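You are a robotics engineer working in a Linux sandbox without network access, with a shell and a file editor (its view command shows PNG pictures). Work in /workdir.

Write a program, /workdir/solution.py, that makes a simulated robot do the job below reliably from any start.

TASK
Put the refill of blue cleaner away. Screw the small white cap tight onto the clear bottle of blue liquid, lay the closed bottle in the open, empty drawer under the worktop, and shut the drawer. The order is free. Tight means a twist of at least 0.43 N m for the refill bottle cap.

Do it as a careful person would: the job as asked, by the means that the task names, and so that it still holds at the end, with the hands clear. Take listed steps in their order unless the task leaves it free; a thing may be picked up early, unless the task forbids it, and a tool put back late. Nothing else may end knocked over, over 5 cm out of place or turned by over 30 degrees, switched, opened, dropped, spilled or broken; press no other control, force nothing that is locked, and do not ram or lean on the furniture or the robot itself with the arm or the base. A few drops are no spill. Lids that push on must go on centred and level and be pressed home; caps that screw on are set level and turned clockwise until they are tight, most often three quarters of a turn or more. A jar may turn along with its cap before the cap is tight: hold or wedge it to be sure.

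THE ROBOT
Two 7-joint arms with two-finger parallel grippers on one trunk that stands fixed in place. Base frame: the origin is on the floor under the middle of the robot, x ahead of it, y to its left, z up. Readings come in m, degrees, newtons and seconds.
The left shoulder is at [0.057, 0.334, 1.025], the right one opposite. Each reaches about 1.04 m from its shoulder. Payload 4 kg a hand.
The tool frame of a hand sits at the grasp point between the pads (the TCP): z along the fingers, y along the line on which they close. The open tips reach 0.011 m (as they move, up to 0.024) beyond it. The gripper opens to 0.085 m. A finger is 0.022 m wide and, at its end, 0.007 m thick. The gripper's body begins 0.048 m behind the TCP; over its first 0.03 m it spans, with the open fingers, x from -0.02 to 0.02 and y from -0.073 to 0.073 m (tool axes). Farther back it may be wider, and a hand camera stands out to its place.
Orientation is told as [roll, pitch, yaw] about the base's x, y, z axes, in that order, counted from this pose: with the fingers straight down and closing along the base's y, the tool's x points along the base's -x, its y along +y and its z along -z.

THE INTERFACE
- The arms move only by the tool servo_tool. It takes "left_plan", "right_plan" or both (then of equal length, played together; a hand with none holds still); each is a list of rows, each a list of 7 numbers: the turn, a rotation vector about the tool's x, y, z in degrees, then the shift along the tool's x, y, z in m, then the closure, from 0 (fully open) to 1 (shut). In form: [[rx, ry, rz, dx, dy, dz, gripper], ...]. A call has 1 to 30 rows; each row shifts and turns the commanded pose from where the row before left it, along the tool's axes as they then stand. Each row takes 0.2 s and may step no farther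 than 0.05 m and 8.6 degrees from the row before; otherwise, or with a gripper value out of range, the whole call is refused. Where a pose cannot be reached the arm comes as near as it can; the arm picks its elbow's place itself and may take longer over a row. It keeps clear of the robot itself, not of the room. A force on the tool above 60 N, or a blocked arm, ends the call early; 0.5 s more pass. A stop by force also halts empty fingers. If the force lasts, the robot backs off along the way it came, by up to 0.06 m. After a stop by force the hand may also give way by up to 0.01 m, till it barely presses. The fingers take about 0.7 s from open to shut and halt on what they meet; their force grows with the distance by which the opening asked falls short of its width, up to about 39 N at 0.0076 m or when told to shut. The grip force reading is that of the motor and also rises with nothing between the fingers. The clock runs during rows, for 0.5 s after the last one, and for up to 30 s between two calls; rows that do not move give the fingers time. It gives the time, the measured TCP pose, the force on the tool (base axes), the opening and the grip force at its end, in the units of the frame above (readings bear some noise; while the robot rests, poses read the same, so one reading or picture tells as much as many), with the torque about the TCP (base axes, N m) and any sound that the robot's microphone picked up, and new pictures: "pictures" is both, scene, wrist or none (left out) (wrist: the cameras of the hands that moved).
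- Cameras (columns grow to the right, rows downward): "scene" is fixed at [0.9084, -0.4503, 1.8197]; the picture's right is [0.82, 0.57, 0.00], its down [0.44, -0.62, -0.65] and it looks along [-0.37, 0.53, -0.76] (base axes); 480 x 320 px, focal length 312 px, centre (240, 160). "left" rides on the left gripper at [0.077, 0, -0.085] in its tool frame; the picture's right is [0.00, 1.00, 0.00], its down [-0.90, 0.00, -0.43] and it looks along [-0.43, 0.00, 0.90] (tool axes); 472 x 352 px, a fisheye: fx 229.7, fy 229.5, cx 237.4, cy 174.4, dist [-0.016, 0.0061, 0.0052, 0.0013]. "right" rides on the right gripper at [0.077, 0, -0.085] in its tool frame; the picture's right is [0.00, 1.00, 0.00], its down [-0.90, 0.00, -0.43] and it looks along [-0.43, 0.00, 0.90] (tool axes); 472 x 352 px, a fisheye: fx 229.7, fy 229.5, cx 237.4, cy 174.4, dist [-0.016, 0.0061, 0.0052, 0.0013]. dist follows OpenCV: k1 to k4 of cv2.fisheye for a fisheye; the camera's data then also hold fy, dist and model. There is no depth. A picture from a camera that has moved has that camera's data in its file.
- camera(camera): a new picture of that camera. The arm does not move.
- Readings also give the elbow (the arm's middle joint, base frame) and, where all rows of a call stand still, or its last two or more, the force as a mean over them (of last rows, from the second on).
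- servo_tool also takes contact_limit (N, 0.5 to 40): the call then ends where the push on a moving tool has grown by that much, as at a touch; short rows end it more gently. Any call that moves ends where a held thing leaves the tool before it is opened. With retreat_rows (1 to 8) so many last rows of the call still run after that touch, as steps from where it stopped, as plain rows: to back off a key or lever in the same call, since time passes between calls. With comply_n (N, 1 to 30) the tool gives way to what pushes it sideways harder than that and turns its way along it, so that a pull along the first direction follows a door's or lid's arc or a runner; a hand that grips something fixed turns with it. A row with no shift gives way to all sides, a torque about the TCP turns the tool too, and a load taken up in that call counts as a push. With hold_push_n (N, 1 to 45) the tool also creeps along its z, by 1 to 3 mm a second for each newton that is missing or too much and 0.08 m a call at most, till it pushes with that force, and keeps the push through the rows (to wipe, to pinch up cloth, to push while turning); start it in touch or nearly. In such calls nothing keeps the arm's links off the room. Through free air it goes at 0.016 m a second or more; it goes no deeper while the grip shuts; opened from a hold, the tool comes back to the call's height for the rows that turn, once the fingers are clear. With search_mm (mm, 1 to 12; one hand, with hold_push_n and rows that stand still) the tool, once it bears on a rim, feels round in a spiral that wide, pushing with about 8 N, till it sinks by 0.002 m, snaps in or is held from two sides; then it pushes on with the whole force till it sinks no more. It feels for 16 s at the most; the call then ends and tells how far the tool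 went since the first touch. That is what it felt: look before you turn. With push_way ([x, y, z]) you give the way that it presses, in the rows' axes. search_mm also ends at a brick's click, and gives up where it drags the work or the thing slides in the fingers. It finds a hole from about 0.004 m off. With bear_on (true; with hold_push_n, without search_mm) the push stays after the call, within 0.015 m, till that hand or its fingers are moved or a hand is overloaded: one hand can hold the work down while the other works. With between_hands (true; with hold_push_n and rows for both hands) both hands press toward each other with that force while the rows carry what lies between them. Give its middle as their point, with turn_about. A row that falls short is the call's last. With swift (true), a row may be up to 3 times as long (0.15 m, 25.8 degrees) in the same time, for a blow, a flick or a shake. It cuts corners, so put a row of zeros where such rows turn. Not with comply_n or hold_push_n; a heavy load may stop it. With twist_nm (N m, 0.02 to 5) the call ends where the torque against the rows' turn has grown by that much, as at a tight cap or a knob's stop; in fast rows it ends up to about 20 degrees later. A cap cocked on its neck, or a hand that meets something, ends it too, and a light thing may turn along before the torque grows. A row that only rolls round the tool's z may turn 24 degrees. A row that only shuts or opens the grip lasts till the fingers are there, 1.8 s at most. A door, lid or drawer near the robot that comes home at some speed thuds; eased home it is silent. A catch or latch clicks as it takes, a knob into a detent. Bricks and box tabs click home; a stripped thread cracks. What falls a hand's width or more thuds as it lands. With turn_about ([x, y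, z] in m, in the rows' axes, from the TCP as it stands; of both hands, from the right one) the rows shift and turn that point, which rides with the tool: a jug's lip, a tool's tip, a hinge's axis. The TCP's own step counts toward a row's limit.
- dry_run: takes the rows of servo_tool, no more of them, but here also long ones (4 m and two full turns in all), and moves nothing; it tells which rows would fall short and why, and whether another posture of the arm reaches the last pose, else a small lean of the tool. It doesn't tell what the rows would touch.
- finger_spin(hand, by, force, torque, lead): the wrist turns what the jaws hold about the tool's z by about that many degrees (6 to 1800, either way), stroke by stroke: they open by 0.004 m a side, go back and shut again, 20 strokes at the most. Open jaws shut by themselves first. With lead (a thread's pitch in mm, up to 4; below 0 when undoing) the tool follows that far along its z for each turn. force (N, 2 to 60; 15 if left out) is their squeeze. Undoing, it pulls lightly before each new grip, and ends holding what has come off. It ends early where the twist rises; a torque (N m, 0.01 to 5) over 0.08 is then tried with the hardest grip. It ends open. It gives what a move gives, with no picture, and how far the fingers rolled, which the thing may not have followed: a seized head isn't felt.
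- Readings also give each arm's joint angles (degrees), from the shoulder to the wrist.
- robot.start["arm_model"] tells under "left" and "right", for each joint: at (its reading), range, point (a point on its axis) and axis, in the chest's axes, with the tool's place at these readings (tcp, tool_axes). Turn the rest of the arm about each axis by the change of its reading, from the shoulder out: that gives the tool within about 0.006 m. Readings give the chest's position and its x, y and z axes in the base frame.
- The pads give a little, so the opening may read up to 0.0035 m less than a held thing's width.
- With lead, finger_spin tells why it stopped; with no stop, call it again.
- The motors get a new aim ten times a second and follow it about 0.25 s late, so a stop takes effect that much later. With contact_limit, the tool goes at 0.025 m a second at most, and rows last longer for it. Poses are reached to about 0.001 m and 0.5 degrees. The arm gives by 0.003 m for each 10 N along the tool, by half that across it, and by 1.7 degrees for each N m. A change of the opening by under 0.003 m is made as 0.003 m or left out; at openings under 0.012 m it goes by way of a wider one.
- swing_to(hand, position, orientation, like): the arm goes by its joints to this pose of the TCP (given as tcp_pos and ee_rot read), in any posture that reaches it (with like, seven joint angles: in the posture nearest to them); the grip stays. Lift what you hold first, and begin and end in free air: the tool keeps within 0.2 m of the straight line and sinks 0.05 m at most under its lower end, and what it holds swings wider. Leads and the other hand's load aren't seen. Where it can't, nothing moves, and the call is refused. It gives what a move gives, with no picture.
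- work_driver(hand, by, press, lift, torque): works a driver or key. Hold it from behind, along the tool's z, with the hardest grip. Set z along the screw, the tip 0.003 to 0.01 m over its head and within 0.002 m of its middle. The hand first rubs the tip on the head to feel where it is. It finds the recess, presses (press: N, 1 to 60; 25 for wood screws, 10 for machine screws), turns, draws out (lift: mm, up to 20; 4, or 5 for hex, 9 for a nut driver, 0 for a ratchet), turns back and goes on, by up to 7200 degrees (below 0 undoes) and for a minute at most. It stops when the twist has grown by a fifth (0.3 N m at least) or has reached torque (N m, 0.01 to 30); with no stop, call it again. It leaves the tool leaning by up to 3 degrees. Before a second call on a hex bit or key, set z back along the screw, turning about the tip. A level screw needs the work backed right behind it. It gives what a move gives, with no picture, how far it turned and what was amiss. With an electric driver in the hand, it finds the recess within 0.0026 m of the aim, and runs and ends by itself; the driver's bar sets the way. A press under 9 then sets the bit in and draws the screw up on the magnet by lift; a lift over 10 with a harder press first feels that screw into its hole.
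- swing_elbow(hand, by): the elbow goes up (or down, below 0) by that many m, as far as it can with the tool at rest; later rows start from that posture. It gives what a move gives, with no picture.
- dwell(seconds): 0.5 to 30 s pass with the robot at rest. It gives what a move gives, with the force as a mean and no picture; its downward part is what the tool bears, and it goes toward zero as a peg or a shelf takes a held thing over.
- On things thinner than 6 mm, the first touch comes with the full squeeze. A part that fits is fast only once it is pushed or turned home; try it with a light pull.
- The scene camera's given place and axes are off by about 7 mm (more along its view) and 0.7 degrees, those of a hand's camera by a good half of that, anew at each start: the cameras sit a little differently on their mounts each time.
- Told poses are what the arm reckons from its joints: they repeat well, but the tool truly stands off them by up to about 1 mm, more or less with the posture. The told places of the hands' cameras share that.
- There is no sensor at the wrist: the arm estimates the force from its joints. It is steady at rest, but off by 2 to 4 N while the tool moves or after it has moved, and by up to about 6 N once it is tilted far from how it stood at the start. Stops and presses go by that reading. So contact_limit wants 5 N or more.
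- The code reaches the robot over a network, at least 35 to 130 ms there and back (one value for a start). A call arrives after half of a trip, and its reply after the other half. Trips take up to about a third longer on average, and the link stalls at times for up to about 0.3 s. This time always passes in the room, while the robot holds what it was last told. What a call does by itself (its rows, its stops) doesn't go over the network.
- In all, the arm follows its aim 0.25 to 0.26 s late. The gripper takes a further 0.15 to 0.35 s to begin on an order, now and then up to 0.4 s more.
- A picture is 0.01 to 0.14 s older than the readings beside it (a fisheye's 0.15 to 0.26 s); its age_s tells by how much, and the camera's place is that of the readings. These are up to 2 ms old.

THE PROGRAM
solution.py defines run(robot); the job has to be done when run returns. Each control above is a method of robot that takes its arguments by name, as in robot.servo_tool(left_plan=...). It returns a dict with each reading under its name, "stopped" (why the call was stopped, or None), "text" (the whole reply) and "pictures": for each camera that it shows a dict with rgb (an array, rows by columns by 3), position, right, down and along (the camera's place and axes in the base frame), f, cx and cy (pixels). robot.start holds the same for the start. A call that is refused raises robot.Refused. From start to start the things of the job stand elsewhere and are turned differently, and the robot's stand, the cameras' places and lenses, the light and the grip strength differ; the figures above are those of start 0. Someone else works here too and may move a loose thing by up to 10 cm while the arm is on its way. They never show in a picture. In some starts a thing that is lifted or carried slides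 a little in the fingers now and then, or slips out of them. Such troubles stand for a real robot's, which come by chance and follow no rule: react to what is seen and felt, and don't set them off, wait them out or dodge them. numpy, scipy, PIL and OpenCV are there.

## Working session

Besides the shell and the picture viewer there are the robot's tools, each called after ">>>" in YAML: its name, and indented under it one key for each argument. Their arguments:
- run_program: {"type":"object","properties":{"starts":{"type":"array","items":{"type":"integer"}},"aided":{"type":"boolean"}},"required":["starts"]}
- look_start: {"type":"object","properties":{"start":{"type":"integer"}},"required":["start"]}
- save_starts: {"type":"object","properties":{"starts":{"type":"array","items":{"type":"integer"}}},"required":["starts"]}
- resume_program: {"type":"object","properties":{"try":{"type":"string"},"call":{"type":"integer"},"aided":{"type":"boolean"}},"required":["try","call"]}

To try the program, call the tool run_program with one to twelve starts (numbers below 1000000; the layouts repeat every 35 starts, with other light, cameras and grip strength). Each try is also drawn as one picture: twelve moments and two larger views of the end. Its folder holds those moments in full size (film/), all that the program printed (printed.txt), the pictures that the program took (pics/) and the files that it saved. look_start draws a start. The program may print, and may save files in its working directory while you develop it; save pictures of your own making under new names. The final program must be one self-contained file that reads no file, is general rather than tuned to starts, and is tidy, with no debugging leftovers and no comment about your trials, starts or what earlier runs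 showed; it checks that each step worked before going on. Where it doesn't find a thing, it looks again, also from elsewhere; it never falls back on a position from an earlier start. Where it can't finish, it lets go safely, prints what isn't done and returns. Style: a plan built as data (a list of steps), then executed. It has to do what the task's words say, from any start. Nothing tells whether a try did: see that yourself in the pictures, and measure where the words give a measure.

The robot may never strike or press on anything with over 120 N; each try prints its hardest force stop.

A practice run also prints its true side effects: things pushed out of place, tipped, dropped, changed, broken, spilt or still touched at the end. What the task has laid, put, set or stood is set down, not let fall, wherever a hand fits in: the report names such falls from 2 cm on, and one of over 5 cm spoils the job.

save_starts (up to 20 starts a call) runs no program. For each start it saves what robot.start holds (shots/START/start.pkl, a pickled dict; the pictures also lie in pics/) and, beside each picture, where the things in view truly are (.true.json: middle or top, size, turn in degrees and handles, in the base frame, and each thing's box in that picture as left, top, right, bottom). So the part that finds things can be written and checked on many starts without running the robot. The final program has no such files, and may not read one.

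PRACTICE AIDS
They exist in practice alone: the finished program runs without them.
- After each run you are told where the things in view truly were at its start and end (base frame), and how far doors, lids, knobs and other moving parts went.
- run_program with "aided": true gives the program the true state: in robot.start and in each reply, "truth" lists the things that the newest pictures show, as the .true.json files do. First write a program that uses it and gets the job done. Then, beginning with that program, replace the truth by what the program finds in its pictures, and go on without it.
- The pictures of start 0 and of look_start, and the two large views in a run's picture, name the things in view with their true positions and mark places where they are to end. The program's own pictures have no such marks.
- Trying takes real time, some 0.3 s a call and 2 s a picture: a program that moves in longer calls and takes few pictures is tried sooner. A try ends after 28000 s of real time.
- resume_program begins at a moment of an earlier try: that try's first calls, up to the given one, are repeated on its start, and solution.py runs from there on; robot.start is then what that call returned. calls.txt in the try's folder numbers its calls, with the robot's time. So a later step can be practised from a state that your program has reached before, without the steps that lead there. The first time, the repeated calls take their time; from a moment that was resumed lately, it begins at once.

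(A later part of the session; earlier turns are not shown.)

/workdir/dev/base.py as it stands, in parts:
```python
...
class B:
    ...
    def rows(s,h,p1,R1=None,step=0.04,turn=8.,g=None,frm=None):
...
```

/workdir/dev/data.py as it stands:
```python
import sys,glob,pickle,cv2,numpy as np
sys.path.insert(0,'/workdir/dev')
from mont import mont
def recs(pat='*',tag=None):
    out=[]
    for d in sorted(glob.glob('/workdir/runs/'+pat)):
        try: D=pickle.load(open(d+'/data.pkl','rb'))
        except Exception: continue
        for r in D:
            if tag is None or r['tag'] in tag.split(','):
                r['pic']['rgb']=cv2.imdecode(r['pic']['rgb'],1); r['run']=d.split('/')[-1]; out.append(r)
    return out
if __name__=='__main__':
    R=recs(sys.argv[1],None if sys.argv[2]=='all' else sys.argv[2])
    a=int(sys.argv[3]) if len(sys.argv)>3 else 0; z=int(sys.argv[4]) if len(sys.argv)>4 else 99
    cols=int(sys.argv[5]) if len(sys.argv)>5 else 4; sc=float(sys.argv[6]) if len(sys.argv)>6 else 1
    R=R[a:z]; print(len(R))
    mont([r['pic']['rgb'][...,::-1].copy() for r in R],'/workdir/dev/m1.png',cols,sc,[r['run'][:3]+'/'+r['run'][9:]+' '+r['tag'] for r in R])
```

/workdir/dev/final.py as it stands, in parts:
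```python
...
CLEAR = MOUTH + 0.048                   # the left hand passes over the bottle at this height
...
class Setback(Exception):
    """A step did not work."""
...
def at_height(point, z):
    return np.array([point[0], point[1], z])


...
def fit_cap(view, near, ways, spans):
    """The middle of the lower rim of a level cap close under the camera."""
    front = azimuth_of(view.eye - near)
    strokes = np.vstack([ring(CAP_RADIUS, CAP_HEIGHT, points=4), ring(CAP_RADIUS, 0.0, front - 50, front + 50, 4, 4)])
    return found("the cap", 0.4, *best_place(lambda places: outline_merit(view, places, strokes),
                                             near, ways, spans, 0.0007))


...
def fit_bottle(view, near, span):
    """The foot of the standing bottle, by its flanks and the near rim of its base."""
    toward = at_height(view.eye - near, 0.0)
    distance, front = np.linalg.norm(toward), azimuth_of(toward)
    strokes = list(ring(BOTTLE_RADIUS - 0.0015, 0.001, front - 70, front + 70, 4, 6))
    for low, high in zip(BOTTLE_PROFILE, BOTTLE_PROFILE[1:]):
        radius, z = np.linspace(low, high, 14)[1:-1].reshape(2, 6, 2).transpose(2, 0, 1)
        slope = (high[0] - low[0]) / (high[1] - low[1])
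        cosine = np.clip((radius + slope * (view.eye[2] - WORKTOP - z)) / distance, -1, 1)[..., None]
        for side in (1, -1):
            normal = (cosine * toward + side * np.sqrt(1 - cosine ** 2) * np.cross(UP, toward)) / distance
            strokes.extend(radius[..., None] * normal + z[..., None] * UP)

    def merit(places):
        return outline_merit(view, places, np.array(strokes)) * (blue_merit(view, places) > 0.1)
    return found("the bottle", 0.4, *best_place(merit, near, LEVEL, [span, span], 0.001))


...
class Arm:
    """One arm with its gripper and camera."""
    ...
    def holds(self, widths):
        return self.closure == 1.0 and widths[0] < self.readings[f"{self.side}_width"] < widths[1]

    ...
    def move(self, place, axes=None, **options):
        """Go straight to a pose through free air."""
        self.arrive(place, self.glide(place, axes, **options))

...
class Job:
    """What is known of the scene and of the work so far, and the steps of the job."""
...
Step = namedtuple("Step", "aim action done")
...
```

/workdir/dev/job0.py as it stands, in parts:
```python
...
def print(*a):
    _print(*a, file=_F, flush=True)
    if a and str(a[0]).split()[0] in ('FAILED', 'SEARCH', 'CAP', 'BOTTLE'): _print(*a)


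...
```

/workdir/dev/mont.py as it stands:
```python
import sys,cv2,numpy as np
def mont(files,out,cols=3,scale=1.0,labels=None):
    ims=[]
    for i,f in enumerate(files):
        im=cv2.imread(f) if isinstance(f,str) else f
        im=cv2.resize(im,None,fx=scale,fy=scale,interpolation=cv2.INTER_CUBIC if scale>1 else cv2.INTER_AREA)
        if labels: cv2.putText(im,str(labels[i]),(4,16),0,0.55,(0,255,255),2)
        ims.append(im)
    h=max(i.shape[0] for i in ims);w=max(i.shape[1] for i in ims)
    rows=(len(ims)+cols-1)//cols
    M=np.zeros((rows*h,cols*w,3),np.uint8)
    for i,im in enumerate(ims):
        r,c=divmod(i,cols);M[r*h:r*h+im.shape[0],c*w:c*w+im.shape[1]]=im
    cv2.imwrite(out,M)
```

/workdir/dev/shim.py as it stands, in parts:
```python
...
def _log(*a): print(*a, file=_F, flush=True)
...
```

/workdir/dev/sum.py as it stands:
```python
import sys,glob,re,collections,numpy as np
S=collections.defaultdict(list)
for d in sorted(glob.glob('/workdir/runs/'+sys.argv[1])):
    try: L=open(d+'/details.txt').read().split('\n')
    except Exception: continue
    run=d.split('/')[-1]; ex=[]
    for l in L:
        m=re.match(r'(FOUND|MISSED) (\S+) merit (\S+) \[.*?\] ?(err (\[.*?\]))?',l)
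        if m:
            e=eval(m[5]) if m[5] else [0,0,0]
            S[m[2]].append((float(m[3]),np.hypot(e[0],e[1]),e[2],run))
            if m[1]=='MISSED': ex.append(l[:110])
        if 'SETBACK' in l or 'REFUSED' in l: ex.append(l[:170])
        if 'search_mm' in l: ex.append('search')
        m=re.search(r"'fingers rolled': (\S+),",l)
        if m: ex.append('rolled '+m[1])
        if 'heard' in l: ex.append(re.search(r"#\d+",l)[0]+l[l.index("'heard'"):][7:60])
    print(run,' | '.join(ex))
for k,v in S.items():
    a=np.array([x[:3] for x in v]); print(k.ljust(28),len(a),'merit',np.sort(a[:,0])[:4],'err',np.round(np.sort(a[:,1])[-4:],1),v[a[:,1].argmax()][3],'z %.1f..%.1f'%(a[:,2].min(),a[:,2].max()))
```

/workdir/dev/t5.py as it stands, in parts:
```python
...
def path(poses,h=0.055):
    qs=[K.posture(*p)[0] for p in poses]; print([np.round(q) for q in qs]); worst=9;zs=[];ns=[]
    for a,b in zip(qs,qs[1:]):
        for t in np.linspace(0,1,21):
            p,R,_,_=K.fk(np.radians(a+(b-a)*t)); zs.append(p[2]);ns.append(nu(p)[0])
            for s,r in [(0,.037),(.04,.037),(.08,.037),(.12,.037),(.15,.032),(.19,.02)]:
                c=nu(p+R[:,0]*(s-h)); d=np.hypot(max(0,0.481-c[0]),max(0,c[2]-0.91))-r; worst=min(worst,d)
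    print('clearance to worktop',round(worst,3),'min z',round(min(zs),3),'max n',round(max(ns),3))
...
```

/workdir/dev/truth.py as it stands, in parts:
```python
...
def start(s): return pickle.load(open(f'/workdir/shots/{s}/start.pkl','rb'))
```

```bash
cd /workdir; sed -i 's/found("the worktop'"'"'s edge", 0.3,/found("the worktop'"'"'s edge", 0.25,/; s/found("the cap", 0.4, \*best_place/found("the cap", 0.35, *best_place/; s/found("the bottle", 0.4, \*best_place/found("the bottle", 0.35, *best_place/' dev/final.py
sed -i 's/^                                             near, ways, spans, 0.0007))/                                              near, ways, spans, 0.0007))/' dev/final.py
cat > dev/inject.py <<'E'

# ======== practice-only fault injection: (step, side, function, rows played before the loss) ========
_play = Arm.play
def _p(self, rows, **o):
    names = [x.name for x in _tb.extract_stack()]
    for f in FAULTS:
        step, side, fn, k, skip = f
        if step in names and side == self.side and fn in names and self.closure == 1.0 and 'grip' not in names and self.holds((0.03, 0.08)):
            if skip: f[4] -= 1; continue
            FAULTS.remove(f); _log('INJECT', f)
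            _play(self, rows[:k])
            _play(self, [[0.0] * 7]); self.robot.dwell(seconds=1.5)
            if side == 'right': _play(self, [[0, 0, 0, 0, 0, 0, 0.0]]); self.closure = 0.0
            else: _play(self, [[0.0] * 6 + [1.0]])
            return 'injected loss'
    return _play(self, rows, **o)
Arm.play = _p
E
(cat dev/final.py dev/shim.py dev/inject.py; echo "FAULTS=[['take_cap','left','clear_left',2,0],['bring_bottle','right','carry_bottle',4,1],['lay_bottle','right','carry_bottle',3,1],['lay_bottle','right','touch',1,0]]") > solution.py; python -c "import solution"; rm -f details.txt
```

```text
(no output)
```

>>> run_program:
  starts: [49,70,72,78]
  aided: true

```text
start 49: the program ran to its end; ended at 324 s after 185 calls; force stops 0; side effects: none; picture: runs/033_start49/film.png
truly, at the start (base frame, m): refill bottle middle [0.738, 0.032, 1.006], turned -130.0 degrees; second sink unit drawer inside top [0.669, -0.116, 0.622], turned -45.0 degrees; second sink unit drawer middle [0.623, -0.162, 0.643], slid to 0.4 (shut 0.0, open 0.475); tea mug middle [0.501, 0.387, 0.957], turned -125.0 degrees; refill bottle cap middle [0.653, 0.201, 0.918], turned 45.0 degrees
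truly, at the end (base frame, m): refill bottle middle [0.882, 0.11, 0.658], turned -46.0 degrees; second sink unit drawer middle [0.906, 0.121, 0.643], slid to -0.0 (shut 0.0, open 0.475); tea mug middle [0.501, 0.387, 0.957], turned -125.0 degrees; soap pump middle [0.578, 0.551, 1.045], slid to -0.0 (shut 0.0, open 0.013); nail brush middle [0.758, 0.376, 0.927], turned 25.0 degrees
truly, parts that move: second sink unit drawer slides from 0 (shut) to 475 (open) mm: 400 at the start, -0 to 400 on the way, -0 at the end; soap pump slides from 0 (shut) to 13 (open) mm: -0 at the start, -0 to -0 on the way, -0 at the end; top sink unit drawer slides from 0 (shut) to 475 (open) mm: 0 at the start, 0 to 0 on the way, 0 at the end; third sink unit drawer slides from 0 (shut) to 475 (open) mm: 0 at the start, 0 to 0 on the way, 0 at the end
Could not pick up the cap: the left hand did not get there (injected loss).
Could not stand the bottle where both hands reach: the right hand did not get there (injected loss).
Could not lay the bottle in the drawer: the right hand did not get there (injected loss).
The bottle is capped and lies in the shut drawer.

start 70: the program ran to its end; ended at 316 s after 185 calls; force stops 0; side effects: none; picture: runs/033_start70/film.png
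truly, at the start (base frame, m): refill bottle middle [0.766, 0.187, 1.006], turned -148.0 degrees; second sink unit drawer inside top [0.669, -0.116, 0.622], turned -45.0 degrees; second sink unit drawer middle [0.623, -0.162, 0.643], slid to 0.4 (shut 0.0, open 0.475); soap pump middle [0.578, 0.551, 1.045], slid to -0.0 (shut 0.0, open 0.013); tap spout middle [0.495, 0.848, 1.182], turned to 0.0 degrees (shut 0.0, open 60.0); tea mug middle [0.501, 0.387, 0.957], turned -125.0 degrees
truly, at the end (base frame, m): refill bottle middle [0.88, 0.11, 0.658], turned -47.0 degrees; second sink unit drawer middle [0.906, 0.121, 0.643], slid to -0.0 (shut 0.0, open 0.475); tea mug middle [0.501, 0.387, 0.957], turned -125.0 degrees; soap pump middle [0.578, 0.551, 1.045], slid to -0.0 (shut 0.0, open 0.013); nail brush middle [0.7, 0.386, 0.927], turned 25.0 degrees
truly, parts that move: second sink unit drawer slides from 0 (shut) to 475 (open) mm: 400 at the start, -0 to 400 on the way, -0 at the end; soap pump slides from 0 (shut) to 13 (open) mm: -0 at the start, -0 to -0 on the way, -0 at the end; tap spout turns from 0 (shut) to 60 (open) degrees: 0 at the start, 0 to 0 on the way, 0 at the end; top sink unit drawer slides from 0 (shut) to 475 (open) mm: 0 at the start, 0 to 0 on the way, 0 at the end; third sink unit drawer slides from 0 (shut) to 475 (open) mm: 0 at the start, 0 to 0 on the way, 0 at the end
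Could not pick up the cap: the left hand did not get there (injected loss).
Could not stand the bottle where both hands reach: the right hand did not get there (injected loss).
Could not lay the bottle in the drawer: the right hand did not get there (injected loss).
The bottle is capped and lies in the shut drawer.

start 72: the program ran to its end; ended at 323 s after 187 calls; force stops 0; side effects: none; picture: runs/033_start72/film.png
truly, at the start (base frame, m): refill bottle middle [0.761, 0.047, 1.006], turned 83.0 degrees; second sink unit drawer inside top [0.669, -0.045, 0.622], turned -45.0 degrees; second sink unit drawer middle [0.623, -0.091, 0.643], slid to 0.4 (shut 0.0, open 0.475); tea mug middle [0.501, 0.458, 0.957], turned -125.0 degrees
truly, at the end (base frame, m): refill bottle middle [0.892, 0.179, 0.658], turned 135.0 degrees; second sink unit drawer middle [0.906, 0.191, 0.643], slid to -0.0 (shut 0.0, open 0.475); tea mug middle [0.501, 0.458, 0.957], turned -125.0 degrees; soap pump middle [0.578, 0.621, 1.045], slid to -0.0 (shut 0.0, open 0.013); nail brush middle [0.787, 0.37, 0.927], turned 25.0 degrees
truly, parts that move: second sink unit drawer slides from 0 (shut) to 475 (open) mm: 400 at the start, -0 to 400 on the way, -0 at the end; top sink unit drawer slides from 0 (shut) to 475 (open) mm: 0 at the start, 0 to 0 on the way, 0 at the end; soap pump slides from 0 (shut) to 13 (open) mm: -0 at the start, -0 to -0 on the way, -0 at the end
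Could not pick up the cap: the left hand did not get there (injected loss).
Could not stand the bottle where both hands reach: the right hand did not get there (injected loss).
Could not lay the bottle in the drawer: the right hand did not get there (injected loss).
The bottle is capped and lies in the shut drawer.

start 78: the program ran to its end; ended at 320 s after 190 calls; force stops 0; side effects: none; picture: runs/033_start78/film.png
truly, at the start (base frame, m): refill bottle middle [0.813, -0.031, 1.006], turned -157.0 degrees; second sink unit drawer inside top [0.669, -0.116, 0.622], turned -45.0 degrees; second sink unit drawer middle [0.623, -0.162, 0.643], slid to 0.4 (shut 0.0, open 0.475); refill bottle cap middle [0.596, 0.143, 0.918], turned 45.0 degrees; tea mug middle [0.501, 0.387, 0.957], turned -125.0 degrees
truly, at the end (base frame, m): refill bottle middle [0.881, 0.108, 0.658], turned 136.0 degrees; second sink unit drawer middle [0.906, 0.121, 0.643], slid to -0.0 (shut 0.0, open 0.475); tea mug middle [0.501, 0.387, 0.957], turned -125.0 degrees; soap pump middle [0.578, 0.551, 1.045], slid to -0.0 (shut 0.0, open 0.013); nail brush middle [0.701, 0.319, 0.927], turned 25.0 degrees
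truly, parts that move: second sink unit drawer slides from 0 (shut) to 475 (open) mm: 400 at the start, -0 to 400 on the way, -0 at the end; soap pump slides from 0 (shut) to 13 (open) mm: -0 at the start, -0 to -0 on the way, -0 at the end; top sink unit drawer slides from 0 (shut) to 475 (open) mm: 0 at the start, 0 to 0 on the way, 0 at the end
Could not pick up the cap: the left hand did not get there (injected loss).
Could not stand the bottle where both hands reach: the right hand did not get there (injected loss).
Could not lay the bottle in the drawer: the right hand did not get there (injected loss).
The bottle is capped and lies in the shut drawer.
```

```bash
cd /workdir; python dev/sum.py '033*' | cut -c1-400; grep -A25 "INJECT.*touch" runs/033_start72/details.txt | cut -c1-150; grep -A14 "INJECT.*take_cap" runs/033_start72/details.txt | cut -c1-150; grep -B3 -A3 SETBACK runs/018_start77/details.txt | cut -c1-150; grep "find_bottle" runs/018_start77/details.txt | head -8
```

```text
033_start49 SETBACK take_cap Setback('the left hand did not get there (injected loss)') | SETBACK bring_bottle Setback('the right hand did not get there (injected loss)') | rolled 332.0 | SETBACK lay_bottle Setback('the right hand did not get there (injected loss)') | #183: 'click'}
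033_start70 SETBACK take_cap Setback('the left hand did not get there (injected loss)') | SETBACK bring_bottle Setback('the right hand did not get there (injected loss)') | rolled 332.0 | SETBACK lay_bottle Setback('the right hand did not get there (injected loss)') | #183: 'click'}
033_start72 SETBACK take_cap Setback('the left hand did not get there (injected loss)') | SETBACK bring_bottle Setback('the right hand did not get there (injected loss)') | rolled 322.0 | SETBACK lay_bottle Setback('the right hand did not get there (injected loss)') | #185: 'click'}
033_start78 SETBACK take_cap Setback('the left hand did not get there (injected loss)') | SETBACK bring_bottle Setback('the right hand did not get there (injected loss)') | rolled 312.0 | SETBACK lay_bottle Setback('the right hand did not get there (injected loss)') | #188: 'click'}
survey/find_edge             4 merit [0.45 0.47 0.57 0.58] err [0. 0. 0. 0.] 033_start49 z 0.0..0.0
survey/find_drawer           4 merit [0.79 0.79 0.82 0.83] err [ 4.4  4.7  9.8 18.3] 033_start70 z 0.0..0.0
sight_bottle/find_bottle     52 merit [1.02 1.35 1.36 1.42] err [13.6 14.3 19.4 25.3] 033_start72 z 0.0..0.0
take_cap/spot_cap            8 merit [0.62 0.66 0.73 0.83] err [2.6 3.4 3.6 3.6] 033_start49 z 0.0..0.0
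take_cap/find_cap            24 merit [0.31 0.32 0.33 0.42] err [2.1 2.2 2.5 4.1] 033_start78 z 0.0..0.0
grasp_bottle/fit_bottle      40 merit [0.6  0.62 0.63 0.63] err [2.4 3.  3.3 3.9] 033_start70 z 0.0..0.0
held_cap/fit_cap             12 merit [0.62 0.63 0.64 0.66] err [1.6 1.6 1.7 2.1] 033_start72 z -1.5..0.9
tighten_cap/fit_cap          4 merit [0.68 0.68 0.71 0.76] err [1.1 1.2 1.5 2.2] 033_start70 z 0.4..2.8
INJECT ['lay_bottle', 'right', 'touch', 1, 0]
  #170 277s servo right  [585.0, -115.0, 684.0] w 61.2 F [2.0, 1.0, -2.0] Tz 0.05 g 20.6 j7 19.4 
  #171 278s servo right  [587.0, -115.0, 685.0] w 85.1 F [3.0, 1.0, 3.0] Tz 0.06 g 0.1 j7 19.3 
  #172 280s dwell right  [586.0, -115.0, 685.0] w 85.1 F [2.0, 1.0, 2.0] Tz 0.06 g 0.0 j7 19.3 
  #173 281s servo right  [586.0, -115.0, 685.0] w 85.1 F [2.0, 0.0, 2.0] Tz 0.06 g 0.2 j7 19.3 
  #174 282s servo right  [586.0, -115.0, 685.0] w 85.1 F [2.0, 1.0, 2.0] Tz 0.04 g 0.0 j7 19.3 
  #175 284s servo right  [585.0, -114.0, 822.0] w 85.1 F [0.0, 1.0, -1.0] Tz -0.05 g 0.0 j7 19.8 
  #177 285s servo right  [584.0, -115.0, 822.0] w 85.1 F [1.0, 2.0, -0.0] Tz -0.03 g 0.0 j7 19.8 
  #178 287s servo right  [585.0, -115.0, 920.0] w 85.1 F [-0.0, 1.0, 0.0] Tz -0.07 g 0.1 j7 -0.2 
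  #179 291s swing right  [642.0, -58.0, 1010.0] w 85.1 F [-0.0, 2.0, -1.0] Tz -0.29 g 0.1 j7 0.3 
  #180 293s servo right  [641.0, -58.0, 1000.0] w 85.1 F [0.0, 0.0, -0.0] Tz -0.34 g 0.0 j7 0.6 
== shut_drawer attempt 0
  #181 295s servo right  [607.0, -207.0, 840.0] w 0.0 F [1.0, 2.0, 0.0] Tz -0.24 g 20.5 j7 -6.4 
  #182 297s servo right  [475.0, -336.0, 821.0] w 0.0 F [1.0, 2.0, -1.0] Tz -0.13 g 20.1 j7 -2.3 
  #183 299s servo right  [478.0, -337.0, 700.0] w 0.0 F [0.0, 1.0, 0.0] Tz -0.25 g 20.1 j7 12.1 
  #184 315s servo right {'contact_limit': 25} [754.0, -60.0, 696.0] w 0.0 F [-4.0, -4.0, 0.0] Tz -0.03 g 15.1 j7 -14.6 
  #185 320s servo right {'contact_limit': 15} [788.0, -22.0, 702.0] w 0.0 F [-1.0, 0.0, -1.0] Tz 0.01 g 16.6 j7 -19.2 {'stopped': "stopped in row 20 (
  #186 321s servo right  [717.0, -92.0, 702.0] w 0.0 F [1.0, 2.0, -1.0] Tz -0.26 g 20.6 j7 -9.5 
  #187 323s servo right  [643.0, -172.0, 850.0] w 85.1 F [1.0, 0.0, -2.0] Tz -0.07 g 0.1 j7 -12.9 
END yaw 190 cam [5.7, 3.0, -7.8] [-1.2, -8.3, -4.7] cpu 12
INJECT ['take_cap', 'left', 'clear_left', 2, 0]
  #29 50s servo left  [681.0, 194.0, 989.0] w 38.9 F [1.0, -1.0, -1.0] Tz -0.09 g 24.9 j7 155.3 
  #30 51s servo left  [682.0, 194.0, 989.0] w 84.8 F [2.0, -1.0, -0.0] Tz 0.0 g 0.0 j7 155.3 
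  #31 53s dwell right  [598.0, -89.0, 1050.0] w 85.1 F [0.0, 1.0, -1.0] Tz -0.38 g 0.2 j7 0.1 
  #32 55s servo left  [682.0, 194.0, 989.0] w 0.0 F [2.0, -1.0, -0.0] Tz 0.01 g 19.1 j7 155.3 
SETBACK take_cap Setback('the left hand did not get there (injected loss)')
== regroup attempt 0
  #33 57s servo left  [682.0, 194.0, 989.0] w 85.1 F [2.0, -2.0, -0.0] Tz 0.01 g 0.1 j7 155.3 
  #34 59s servo left  [682.0, 194.0, 1150.0] w 85.1 F [0.0, -1.0, -1.0] Tz -0.01 g 0.0 j7 155.9 
  #35 67s swing left  [480.0, 330.0, 1220.0] w 85.1 F [1.0, -1.0, -1.0] Tz -0.12 g 0.1 j7 0.9 
  #36 68s servo right  [598.0, -89.0, 1050.0] w 85.1 F [-0.0, 1.0, -1.0] Tz -0.28 g 0.0 j7 0.1 
  #37 69s servo right  [585.0, -95.0, 1017.0] w 85.1 F [-1.0, 0.0, 0.0] Tz -0.19 g 0.2 j7 0.1 
  #38 70s servo right  [598.0, -89.0, 1050.0] w 85.1 F [-1.0, -0.0, -2.0] Tz -0.1 g 0.1 j7 0.0 
== take_cap attempt 1
  #39 72s swing left  [480.0, 330.0, 1220.0] w 85.1 F [1.0, 0.0, -1.0] Tz -0.18 g 0.1 j7 0.2 
  #18 33s servo left  [641.0, 165.0, 970.0] w 85.1 F [-1.0, 1.0, 0.0] 
FOUND take_cap/find_cap merit 0.33 [640.0, 166.0, 910.0] 
FOUND sight_bottle/find_bottle merit 0.93 [685.0, 222.0, 910.0] 
SETBACK take_cap Setback('the bottle has come in the way')
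== regroup attempt 0
  #22 34s servo left  [641.0, 165.0, 970.0] w 85.1 F [-1.0, 0.0, -1.0] 
  #23 36s servo left  [640.0, 165.0, 1150.0] w 85.1 F [-1.0, 1.0, -1.0] 
--
  #44 64s servo right {'contact_limit': 6} [733.0, 265.0, 1017.0] w 61.9 F [-4.0, -1.0, -0.0] {'stopped': "stopped in row 11 (right hand): the force o
  #45 65s servo right  [733.0, 265.0, 1017.0] w 85.1 F [-3.0, -0.0, 1.0] 
  #46 67s servo right  [629.0, 172.0, 1016.0] w 85.1 F [-2.0, 1.0, 1.0] 
SETBACK take_cap Setback('the bottle stood too close to the cap')
== regroup attempt 1
  #47 68s servo left  [480.0, 330.0, 1220.0] w 85.1 F [-1.0, 0.0, -1.0] 
  #48 69s swing left  [480.0, 330.0, 1220.0] w 85.1 F [-0.0, 1.0, -1.0] 
FOUND sight_bottle/find_bottle merit 1.23 [708.0, 248.0, 910.0] 
FOUND sight_bottle/find_bottle merit 1.28 [712.0, 244.0, 910.0] 
FOUND sight_bottle/find_bottle merit 1.28 [710.0, 250.0, 910.0] 
FOUND sight_bottle/find_bottle merit 0.93 [685.0, 222.0, 910.0] 
FOUND sight_bottle/find_bottle merit 1.34 [685.0, 218.0, 910.0] 
FOUND sight_bottle/find_bottle merit 1.10 [674.0, 211.0, 910.0] 
FOUND sight_bottle/find_bottle merit 1.45 [727.0, 263.0, 910.0] 
FOUND sight_bottle/find_bottle merit 1.48 [734.0, 267.0, 910.0] 
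```

View /workdir/runs/033_start49/film.png

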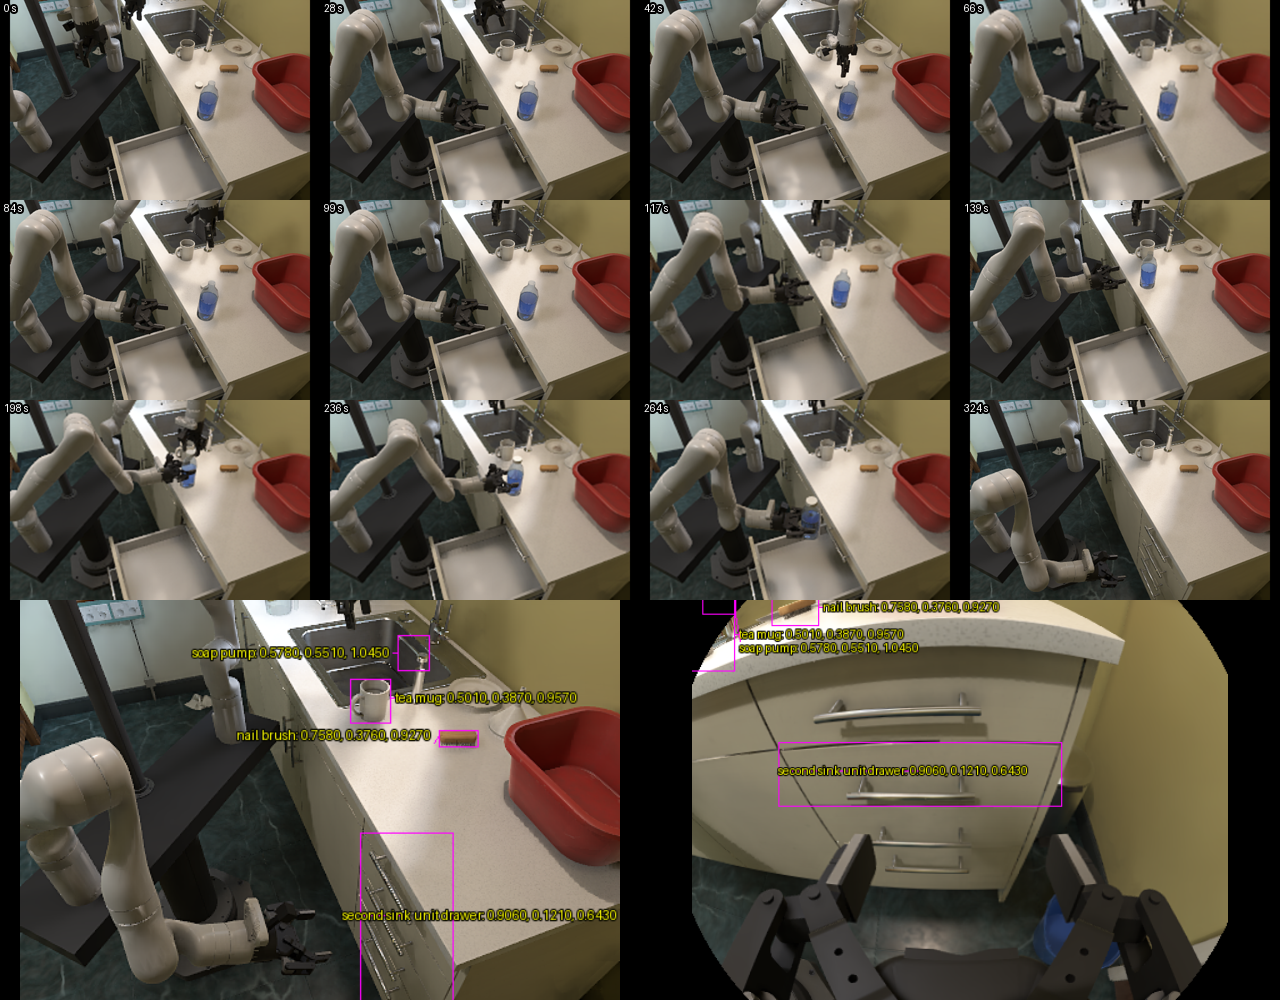

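```bash
cd /workdir; cat > dev/wr.sh <<'E'
for d in "$@"; do echo -n "$d R$(grep 'servo right' $d/details.txt | grep ' w 6' | head -1 | sed -E 's/.* g (\S+) .*/\1/') L"; grep -A24 "finge left" $d/details.txt | grep -v right | awk '/swing|==/{exit}1' | sed -E 's/.*Tz (\S+) g (\S+) j7 (\S+).*/\1 \2/' | awk '$2>5{if(!g){g=1;printf "%s:",$2}; printf " %s",$1}'; echo; done
E
bash dev/wr.sh runs/033* runs/032*; python - <<'E'
import sys;sys.path.insert(0,'dev')
from data import *
for r in recs('033*'):
    if 'tighten' in r['tag'] or 'lay_bottle/grasp' in r['tag']: print(r['run'],r['n'],r['tag'],r['T']['refill bottle']['yaw'],r['T']['refill bottle cap']['yaw'],r['T']['refill bottle cap']['centre'][2])
E
```

```text
runs/033_start49 R31.6 L32.7: 0.04 0.06 0.09 0.75 0.8 1.0
runs/033_start70 R38.5 L40.0: -0.01 -0.02 0.01 0.71 0.9
runs/033_start72 R22.0 L24.8: -0.03 -0.02 -0.02 0.73 0.66 0.71 0.83 0.79 0.87
runs/033_start78 R L36.2: -0.06 -0.15 -0.11 0.48 0.56 0.61 0.79 0.84 0.7 0.62 0.74 0.87
runs/032_start49 R L
runs/032_start50 R30.1 L29.3: -0.1 -0.03 -0.12 0.58 0.6 0.73 0.78 0.72 0.57 0.66 0.87
runs/032_start70 R L
runs/032_start75 R30.2 L30.8: -0.05 -0.13 -0.08 0.67 0.64 0.8 0.5 0.54 0.64 0.43 0.6 0.65 0.78 0.69 0.69 0.81 0.62 0.61
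runs/032_start81 R L43.3: -0.03 -0.02 -0.03 0.65 0.79 1.07
runs/032_start82 R25.8 L25.9: 0.13 0.21 0.3 0.82 0.93
runs/032_start84 R35.3 L35.9: 0.03 0.0 -0.04 0.7 0.91
runs/032_start87 R32.4 L32.6: -0.03 -0.12 -0.12 0.47 0.59 0.72 0.76 0.85
033_start49 115 left:<module>/tighten_cap -110.0 35.0 1.101
033_start49 132 right:lay_bottle/grasp_bottle -110.0 35.0 1.097
033_start49 134 right:lay_bottle/grasp_bottle -110.0 35.0 1.097
033_start49 155 right:lay_bottle/grasp_bottle -115.0 30.0 1.097
033_start49 157 right:lay_bottle/grasp_bottle -115.0 30.0 1.097
033_start70 116 left:<module>/tighten_cap -136.0 45.0 1.1
033_start70 132 right:lay_bottle/grasp_bottle -136.0 46.0 1.098
033_start70 134 right:lay_bottle/grasp_bottle -136.0 46.0 1.098
033_start70 155 right:lay_bottle/grasp_bottle -140.0 42.0 1.098
033_start70 157 right:lay_bottle/grasp_bottle -140.0 42.0 1.098
033_start72 114 left:<module>/tighten_cap 99.0 45.0 1.101
033_start72 134 right:lay_bottle/grasp_bottle 98.0 44.0 1.097
033_start72 136 right:lay_bottle/grasp_bottle 98.0 44.0 1.097
033_start72 157 right:lay_bottle/grasp_bottle 94.0 41.0 1.097
033_start72 159 right:lay_bottle/grasp_bottle 94.0 41.0 1.097
033_start78 114 left:<module>/tighten_cap -136.0 49.0 1.101
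033_start78 137 right:lay_bottle/grasp_bottle -136.0 49.0 1.097
033_start78 139 right:lay_bottle/grasp_bottle -136.0 49.0 1.097
033_start78 160 right:lay_bottle/grasp_bottle -141.0 45.0 1.097
033_start78 162 right:lay_bottle/grasp_bottle -141.0 45.0 1.097
```

```bash
cd /workdir; cat > dev/inject2.py <<'E'
FAULTS = []
_run2 = run
def run(robot):
    global LEAST_TURN, PLAN
    y = [t['yaw'] for t in robot.start['truth'] if t['name'] == 'refill bottle'][0]
    if y == -130:
        LEAST_TURN = 400; f = Job.regroup
        def g(self):
            global LEAST_TURN
            LEAST_TURN = 200; f(self)
        Job.regroup = g
    if y == -148:
        def bad(self): self.left.move(at_height(self.bottle, CLEAR), self.cap_axes, step=0.02); raise Setback('injected')
        PLAN = [Step(s.aim, bad, s.done) if 'neck' in s.aim else s for s in PLAN]
    if y == 83: FAULTS.extend([['take_cap', 'left', 'clear_left', 1, 1], ['lay_bottle', 'right', 'go_down', 3, 1]])
    if y == -157: FAULTS.extend([['seat_cap', 'left', 'seat_cap', 1, 1]])
    _run2(robot)
E
cat dev/final.py dev/shim.py dev/inject.py dev/inject2.py > solution.py
```

```text
(no output)
```

>>> run_program:
  starts: [84,105,107,113]
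  aided: true

```text
start 84: the program ran to its end; ended at 172 s after 76 calls; force stops 0; side effects: refill bottle is still touched; refill bottle/cap is still touched; picture: runs/034_start84/film.png
truly, at the start (base frame, m): refill bottle middle [0.738, 0.032, 1.006], turned -130.0 degrees; second sink unit drawer inside top [0.669, -0.116, 0.622], turned -45.0 degrees; second sink unit drawer middle [0.623, -0.162, 0.643], slid to 0.4 (shut 0.0, open 0.475); tea mug middle [0.501, 0.387, 0.957], turned -125.0 degrees; refill bottle cap middle [0.653, 0.201, 0.918], turned 45.0 degrees
truly, at the end (base frame, m): refill bottle middle [0.591, 0.183, 1.006], turned -111.0 degrees; second sink unit drawer inside top [0.669, -0.116, 0.622], turned -45.0 degrees; second sink unit drawer middle [0.623, -0.162, 0.643], slid to 0.4 (shut 0.0, open 0.475); refill bottle cap middle [0.593, 0.186, 1.107], turned 121.0 degrees; tea mug middle [0.501, 0.387, 0.957], turned -125.0 degrees; nail brush middle [0.758, 0.376, 0.927], turned 25.0 degrees; soap pump middle [0.578, 0.551, 1.045], slid to -0.0 (shut 0.0, open 0.013); top sink unit drawer middle [0.906, 0.121, 0.788], slid to 0.0 (shut 0.0, open 0.475); funnel middle [0.883, 0.5, 0.972], turned -45.0 degrees
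truly, parts that move: second sink unit drawer slides from 0 (shut) to 475 (open) mm: 400 at the start, 400 to 400 on the way, 400 at the end; soap pump slides from 0 (shut) to 13 (open) mm: -0 at the start, -0 to -0 on the way, -0 at the end; top sink unit drawer slides from 0 (shut) to 475 (open) mm: 0 at the start, 0 to 0 on the way, 0 at the end
Could not screw the cap tight: the cap has not taken the thread.
Could not set the cap on the neck: the left hand did not get there (out of reach).
Could not set the cap on the neck: the left hand did not get there (out of reach).
Could not set the cap on the neck: the left hand did not get there (out of reach).
Could not set the cap on the neck: the left hand did not get there (out of reach).
Could not set the cap on the neck: the left hand did not get there (out of reach).
Could not set the cap on the neck: the left hand did not get there (out of reach).
Could not let go and withdraw: the left hand did not get there (out of reach).
Could not let go and withdraw: the left hand did not get there (out of reach).
Not done: set the cap on the neck; screw the cap tight; lay the bottle in the drawer; shut the drawer.

start 105: the program ran to its end; ended at 231 s after 154 calls; force stops 0; side effects: none; picture: runs/034_start105/film.png
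truly, at the start (base frame, m): refill bottle middle [0.766, 0.187, 1.006], turned -148.0 degrees; second sink unit drawer inside top [0.669, -0.116, 0.622], turned -45.0 degrees; second sink unit drawer middle [0.623, -0.162, 0.643], slid to 0.4 (shut 0.0, open 0.475); soap pump middle [0.578, 0.551, 1.045], slid to -0.0 (shut 0.0, open 0.013); tap spout middle [0.495, 0.848, 1.182], turned to 0.0 degrees (shut 0.0, open 60.0); tea mug middle [0.501, 0.387, 0.957], turned -125.0 degrees
truly, at the end (base frame, m): refill bottle middle [0.606, 0.198, 1.006], turned -136.0 degrees; second sink unit drawer inside top [0.669, -0.116, 0.622], turned -45.0 degrees; second sink unit drawer middle [0.623, -0.162, 0.643], slid to 0.4 (shut 0.0, open 0.475); tea mug middle [0.501, 0.387, 0.957], turned -125.0 degrees; soap pump middle [0.578, 0.551, 1.045], slid to -0.0 (shut 0.0, open 0.013); refill bottle cap middle [0.722, 0.111, 0.918], turned 44.0 degrees; nail brush middle [0.7, 0.386, 0.927], turned 25.0 degrees
truly, parts that move: second sink unit drawer slides from 0 (shut) to 475 (open) mm: 400 at the start, 400 to 400 on the way, 400 at the end; soap pump slides from 0 (shut) to 13 (open) mm: -0 at the start, -0 to -0 on the way, -0 at the end; tap spout turns from 0 (shut) to 60 (open) degrees: 0 at the start, 0 to 0 on the way, 0 at the end; top sink unit drawer slides from 0 (shut) to 475 (open) mm: 0 at the start, 0 to 0 on the way, 0 at the end
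Could not set the cap on the neck: injected.
Could not set the cap on the neck: injected.
Could not set the cap on the neck: injected.
Could not set the cap on the neck: injected.
Could not set the cap on the neck: injected.
Could not set the cap on the neck: injected.
Not done: pick up the cap; hold the bottle; set the cap on the neck; screw the cap tight; lay the bottle in the drawer; shut the drawer.

start 107: the program ran to its end; ended at 439 s after 251 calls; force stops 0; side effects: refill bottle/cap is still touched; picture: runs/034_start107/film.png
truly, at the start (base frame, m): refill bottle middle [0.761, 0.047, 1.006], turned 83.0 degrees; second sink unit drawer inside top [0.669, -0.045, 0.622], turned -45.0 degrees; second sink unit drawer middle [0.623, -0.091, 0.643], slid to 0.4 (shut 0.0, open 0.475); tea mug middle [0.501, 0.458, 0.957], turned -125.0 degrees
truly, at the end (base frame, m): refill bottle middle [0.612, 0.261, 1.006], turned 99.0 degrees; second sink unit drawer inside top [0.669, -0.045, 0.622], turned -45.0 degrees; second sink unit drawer middle [0.623, -0.091, 0.643], slid to 0.4 (shut 0.0, open 0.475); refill bottle cap middle [0.765, 0.103, 0.945], turned -178.0 degrees; top sink unit drawer middle [0.906, 0.191, 0.788], slid to 0.0 (shut 0.0, open 0.475); nail brush middle [0.787, 0.37, 0.927], turned 25.0 degrees; washing up bowl middle [1.098, 0.242, 0.985], turned -45.0 degrees; tea mug middle [0.501, 0.458, 0.957], turned -125.0 degrees
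truly, parts that move: second sink unit drawer slides from 0 (shut) to 475 (open) mm: 400 at the start, 400 to 400 on the way, 400 at the end; top sink unit drawer slides from 0 (shut) to 475 (open) mm: 0 at the start, 0 to 0 on the way, 0 at the end; soap pump slides from 0 (shut) to 13 (open) mm: -0 at the start, -0 to -0 on the way, -0 at the end
Could not pick up the cap: the left hand did not get there (injected loss).
Could not pick up the cap: the cap is not to be seen where it was looked for.
Could not pick up the cap: the cap is not to be seen where it was looked for.
Could not set the cap on the neck: the cap does not go over the neck.
Could not set the cap on the neck: the cap does not go over the neck.
Could not set the cap on the neck: the cap does not go over the neck.
Could not set the cap on the neck: the cap does not go over the neck.
Could not set the cap on the neck: the cap does not go over the neck.
Could not set the cap on the neck: the cap does not go over the neck.
Could not let go and withdraw: the left hand did not get there (out of reach).
Not done: hold the bottle; set the cap on the neck; screw the cap tight; lay the bottle in the drawer; shut the drawer.

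start 113: the program ran to its end; ended at 176 s after 140 calls; force stops 0; side effects: none; picture: runs/034_start113/film.png
truly, at the start (base frame, m): refill bottle middle [0.813, -0.031, 1.006], turned -157.0 degrees; second sink unit drawer inside top [0.669, -0.116, 0.622], turned -45.0 degrees; second sink unit drawer middle [0.623, -0.162, 0.643], slid to 0.4 (shut 0.0, open 0.475); refill bottle cap middle [0.596, 0.143, 0.918], turned 45.0 degrees; tea mug middle [0.501, 0.387, 0.957], turned -125.0 degrees
truly, at the end (base frame, m): refill bottle middle [0.597, 0.189, 1.006], turned -135.0 degrees; second sink unit drawer inside top [0.669, -0.116, 0.622], turned -45.0 degrees; second sink unit drawer middle [0.623, -0.162, 0.643], slid to 0.4 (shut 0.0, open 0.475); refill bottle cap middle [0.597, 0.189, 1.1], turned 45.0 degrees; tea mug middle [0.501, 0.387, 0.957], turned -125.0 degrees; soap pump middle [0.578, 0.551, 1.045], slid to -0.0 (shut 0.0, open 0.013); nail brush middle [0.701, 0.319, 0.927], turned 25.0 degrees
truly, parts that move: second sink unit drawer slides from 0 (shut) to 475 (open) mm: 400 at the start, 400 to 400 on the way, 400 at the end; soap pump slides from 0 (shut) to 13 (open) mm: -0 at the start, -0 to -0 on the way, -0 at the end; top sink unit drawer slides from 0 (shut) to 475 (open) mm: 0 at the start, 0 to 0 on the way, 0 at the end
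Could not set the cap on the neck: the left hand did not get there (injected loss).
Could not pick up the cap: the cap is not to be seen where it was looked for.
Could not pick up the cap: the cap is not to be seen where it was looked for.
Could not pick up the cap: the cap is not to be seen where it was looked for.
Could not pick up the cap: the cap is not to be seen where it was looked for.
Could not pick up the cap: the cap is not to be seen where it was looked for.
Could not pick up the cap: the cap is not to be seen where it was looked for.
Not done: pick up the cap; hold the bottle; set the cap on the neck; screw the cap tight; lay the bottle in the drawer; shut the drawer.
```

```bash
cd /workdir; sed -n '/== tighten_cap/,$p' runs/034_start84/details.txt | cut -c1-330 | head -30; echo; grep -E "FOUND.*cap|MISSED|SETBACK|INJECT" runs/034_start107/details.txt | cut -c1-150 | head -30; tail -14 runs/034_start107/details.txt | cut -c1-150; python dev/data.py '034_start107' 'left:<module>/take_cap,left:seat_cap/held_cap' 2 14 4 0.7
```

```text
== tighten_cap attempt 0
  #61 89s servo left  [590.0, 182.0, 1117.0] w 60.8 F [-1.0, 1.0, -0.0] Tz 0.04 g 0.1 j7 132.2 
  #62 90s servo left  [591.0, 181.0, 1118.0] w 60.8 F [-1.0, -0.0, -0.0] Tz 0.03 g 0.1 j7 132.7 
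FOUND tighten_cap/fit_cap merit 0.65 [591.0, 182.0, 1092.0] err [1.0, 0.7, -0.3] tilt 0
  #64 131s finge left {'by': 720} [591.0, 182.0, 1116.0] w 58.1 F [-1.0, -1.0, -0.0] Tz 0.18 g 0.0 j7 67.8 {'stopped': 'the twist at the wrist rose to the torque asked for', 'fingers rolled': 351.0, 'strokes': 4}
  #65 160s finge left {'by': -720} [590.0, 182.0, 1126.0] w 38.6 F [-1.0, -0.0, -1.0] Tz 0.14 g 35.9 j7 -159.6 {'stopped': 'it has come off its thread and is still held', 'fingers rolled': -420.0, 'strokes': 3}
  #66 162s servo left  [589.0, 184.0, 1125.0] w 60.1 F [-0.0, -0.0, -0.0] Tz 0.16 g 0.0 j7 -175.2 
  #67 164s servo left  [589.0, 183.0, 1125.0] w 38.6 F [-2.0, -3.0, -0.0] Tz 0.23 g 35.2 j7 -175.2 
  #68 166s servo left {'contact_limit': 8} [588.0, 185.0, 1130.0] w 38.6 F [-0.0, -0.0, -1.0] Tz 0.08 g 35.2 j7 -175.0 
SETBACK tighten_cap Setback('the cap has not taken the thread')
== regroup attempt 0
  #69 166s servo left  [587.0, 185.0, 1131.0] w 38.6 F [-2.0, -1.0, -0.0] Tz 0.12 g 35.3 j7 -175.5 
SETBACK regroup Setback('the left hand did not get there (out of reach)')
== regroup attempt 0
  #70 167s servo left  [587.0, 185.0, 1131.0] w 38.6 F [-1.0, -0.0, -0.0] Tz 0.14 g 35.1 j7 -175.3 
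SETBACK regroup Setback('the left hand did not get there (out of reach)')
== regroup attempt 0
  #71 168s servo left  [586.0, 185.0, 1130.0] w 38.6 F [-1.0, -1.0, -0.0] Tz 0.07 g 35.7 j7 -175.6 
SETBACK regroup Setback('the left hand did not get there (out of reach)')
== regroup attempt 0
  #72 169s servo left  [585.0, 186.0, 1130.0] w 38.6 F [-0.0, -0.0, -1.0] Tz 0.03 g 35.7 j7 -175.5 
SETBACK regroup Setback('the left hand did not get there (out of reach)')
== regroup attempt 0
  #73 170s servo left  [586.0, 186.0, 1130.0] w 38.6 F [0.0, -1.0, -1.0] Tz 0.11 g 35.3 j7 -175.6 
SETBACK regroup Setback('the left hand did not get there (out of reach)')
== regroup attempt 0
  #74 170s servo left  [585.0, 186.0, 1130.0] w 38.6 F [1.0, -1.0, -1.0] Tz 0.06 g 35.6 j7 -175.4 
SETBACK regroup Setback('the left hand did not get there (out of reach)')
== regroup attempt 0
  #75 171s servo left  [584.0, 186.0, 1130.0] w 38.6 F [2.0, -2.0, -1.0] Tz -0.05 g 35.6 j7 -175.3 

FOUND take_cap/spot_cap merit 1.35 [686.0, 194.0, 910.0] err [2.6, 3.2, 0.0] tilt 0
FOUND take_cap/find_cap merit 0.46 [680.0, 193.0, 910.0] err [-1.7, -0.4, 0.0] tilt 0
FOUND take_cap/find_cap merit 0.51 [680.0, 194.0, 910.0] err [-1.3, -1.5, 0.0] tilt 0
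FOUND take_cap/find_cap merit 0.57 [681.0, 194.0, 910.0] err [-0.2, -0.6, 0.0] tilt 0
INJECT ['take_cap', 'left', 'clear_left', 1, 0]
SETBACK take_cap Setback('the left hand did not get there (injected loss)')
MISSED take_cap/spot_cap merit 0.22 [645.0, 201.0, 910.0] err [2.8, 5.9, 0.0] tilt 180
SETBACK take_cap Setback('the cap is not to be seen where it was looked for')
FOUND take_cap/spot_cap merit 0.31 [657.0, 232.0, 910.0] err [32.9, -8.0, 0.0] tilt 180
MISSED take_cap/find_cap merit -0.01 [677.0, 244.0, 910.0] err [56.2, -2.2, 0.0] tilt 180
SETBACK take_cap Setback('the cap is not to be seen where it was looked for')
FOUND take_cap/spot_cap merit 0.36 [642.0, 209.0, 910.0] err [6.8, -2.1, 0.0] tilt 180
FOUND take_cap/find_cap merit 0.52 [635.0, 204.0, 910.0] err [-2.5, -3.7, 0.0] tilt 180
FOUND take_cap/find_cap merit 0.50 [638.0, 204.0, 910.0] err [-0.4, -1.2, 0.0] tilt 180
FOUND take_cap/find_cap merit 0.20 [639.0, 204.0, 910.0] err [0.6, -0.9, 0.0] tilt 180
FOUND held_cap/fit_cap merit 0.63 [610.0, 250.0, 1123.0] err [0.5, 0.9, -0.7] tilt 180
FOUND held_cap/fit_cap merit 0.63 [609.0, 251.0, 1101.0] err [0.1, 1.1, -1.0] tilt 180
FOUND held_cap/fit_cap merit 0.64 [614.0, 255.0, 1101.0] err [0.3, 1.2, -1.1] tilt 180
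SETBACK seat_cap Setback('the cap does not go over the neck')
FOUND held_cap/fit_cap merit 0.60 [611.0, 253.0, 1124.0] err [-0.0, 0.1, -0.9] tilt 180
FOUND held_cap/fit_cap merit 0.65 [609.0, 253.0, 1101.0] err [-0.1, 1.0, -1.0] tilt 180
FOUND held_cap/fit_cap merit 0.64 [614.0, 257.0, 1101.0] err [0.7, 0.4, -1.4] tilt 180
SETBACK seat_cap Setback('the cap does not go over the neck')
FOUND held_cap/fit_cap merit 0.61 [610.0, 256.0, 1125.0] err [0.0, 0.6, -1.4] tilt 180
FOUND held_cap/fit_cap merit 0.63 [610.0, 255.0, 1101.0] err [0.0, 0.7, -0.9] tilt 180
FOUND held_cap/fit_cap merit 0.66 [614.0, 260.0, 1101.0] err [0.1, 0.5, -0.7] tilt 180
SETBACK seat_cap Setback('the cap does not go over the neck')
FOUND held_cap/fit_cap merit 0.59 [612.0, 257.0, 1124.0] err [0.5, 0.6, -0.8] tilt 180
FOUND held_cap/fit_cap merit 0.65 [611.0, 259.0, 1101.0] err [0.7, 1.1, -1.0] tilt 180
FOUND held_cap/fit_cap merit 0.64 [608.0, 264.0, 1101.0] err [-0.1, 1.1, -0.8] tilt 180
  #241 420s servo left  [614.0, 270.0, 1144.0] w 38.1 F [1.0, 2.0, -1.0] Tz -0.08 g 30.4 j7 -132.1 
  #242 422s servo left  [478.0, 383.0, 1179.0] w 38.1 F [1.0, 0.0, -1.0] Tz -0.02 g 31.2 j7 -118.3 
  #243 424s servo right {'contact_limit': 6} [612.0, 261.0, 1019.0] w 60.5 F [1.0, 1.0, 3.0] Tz 0.15 g 30.6 j7 7.1 {'stopped': "stopped in row 4 (righ
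  #244 425s servo right  [612.0, 261.0, 1019.0] w 85.1 F [-0.0, 1.0, 3.0] Tz 0.04 g 0.0 j7 7.1 
  #245 427s servo right  [516.0, 158.0, 1018.0] w 85.1 F [0.0, 0.0, 2.0] Tz 0.05 g 0.1 j7 7.0 
  #246 429s servo right  [576.0, 32.0, 1034.0] w 85.1 F [-1.0, 1.0, 2.0] Tz 0.05 g 0.1 j7 4.0 
  #247 431s servo right  [602.0, -97.0, 1050.0] w 85.1 F [1.0, 1.0, 1.0] Tz 0.17 g 0.1 j7 1.5 
== put_cap_down attempt 5
  #248 435s servo left  [765.0, 105.0, 1180.0] w 38.1 F [-0.0, 1.0, -1.0] Tz -0.06 g 30.8 j7 -139.4 
  #249 436s servo left  [766.0, 104.0, 1020.0] w 38.1 F [0.0, 1.0, -0.0] Tz -0.25 g 31.2 j7 -141.3 
  #250 437s servo left  [765.0, 104.0, 970.0] w 38.1 F [-0.0, 2.0, 0.0] Tz -0.17 g 30.4 j7 -140.3 
  #251 439s servo left  [763.0, 106.0, 961.0] w 38.1 F [-0.0, 1.0, -1.0] Tz -0.2 g 30.5 j7 -146.4 
SETBACK put_cap_down Setback('the left hand did not get there (out of reach)')
END yaw 130 cam [-4.3, 5.3, 1.8] [4.5, 2.8, -2.3] cpu 18
12
```

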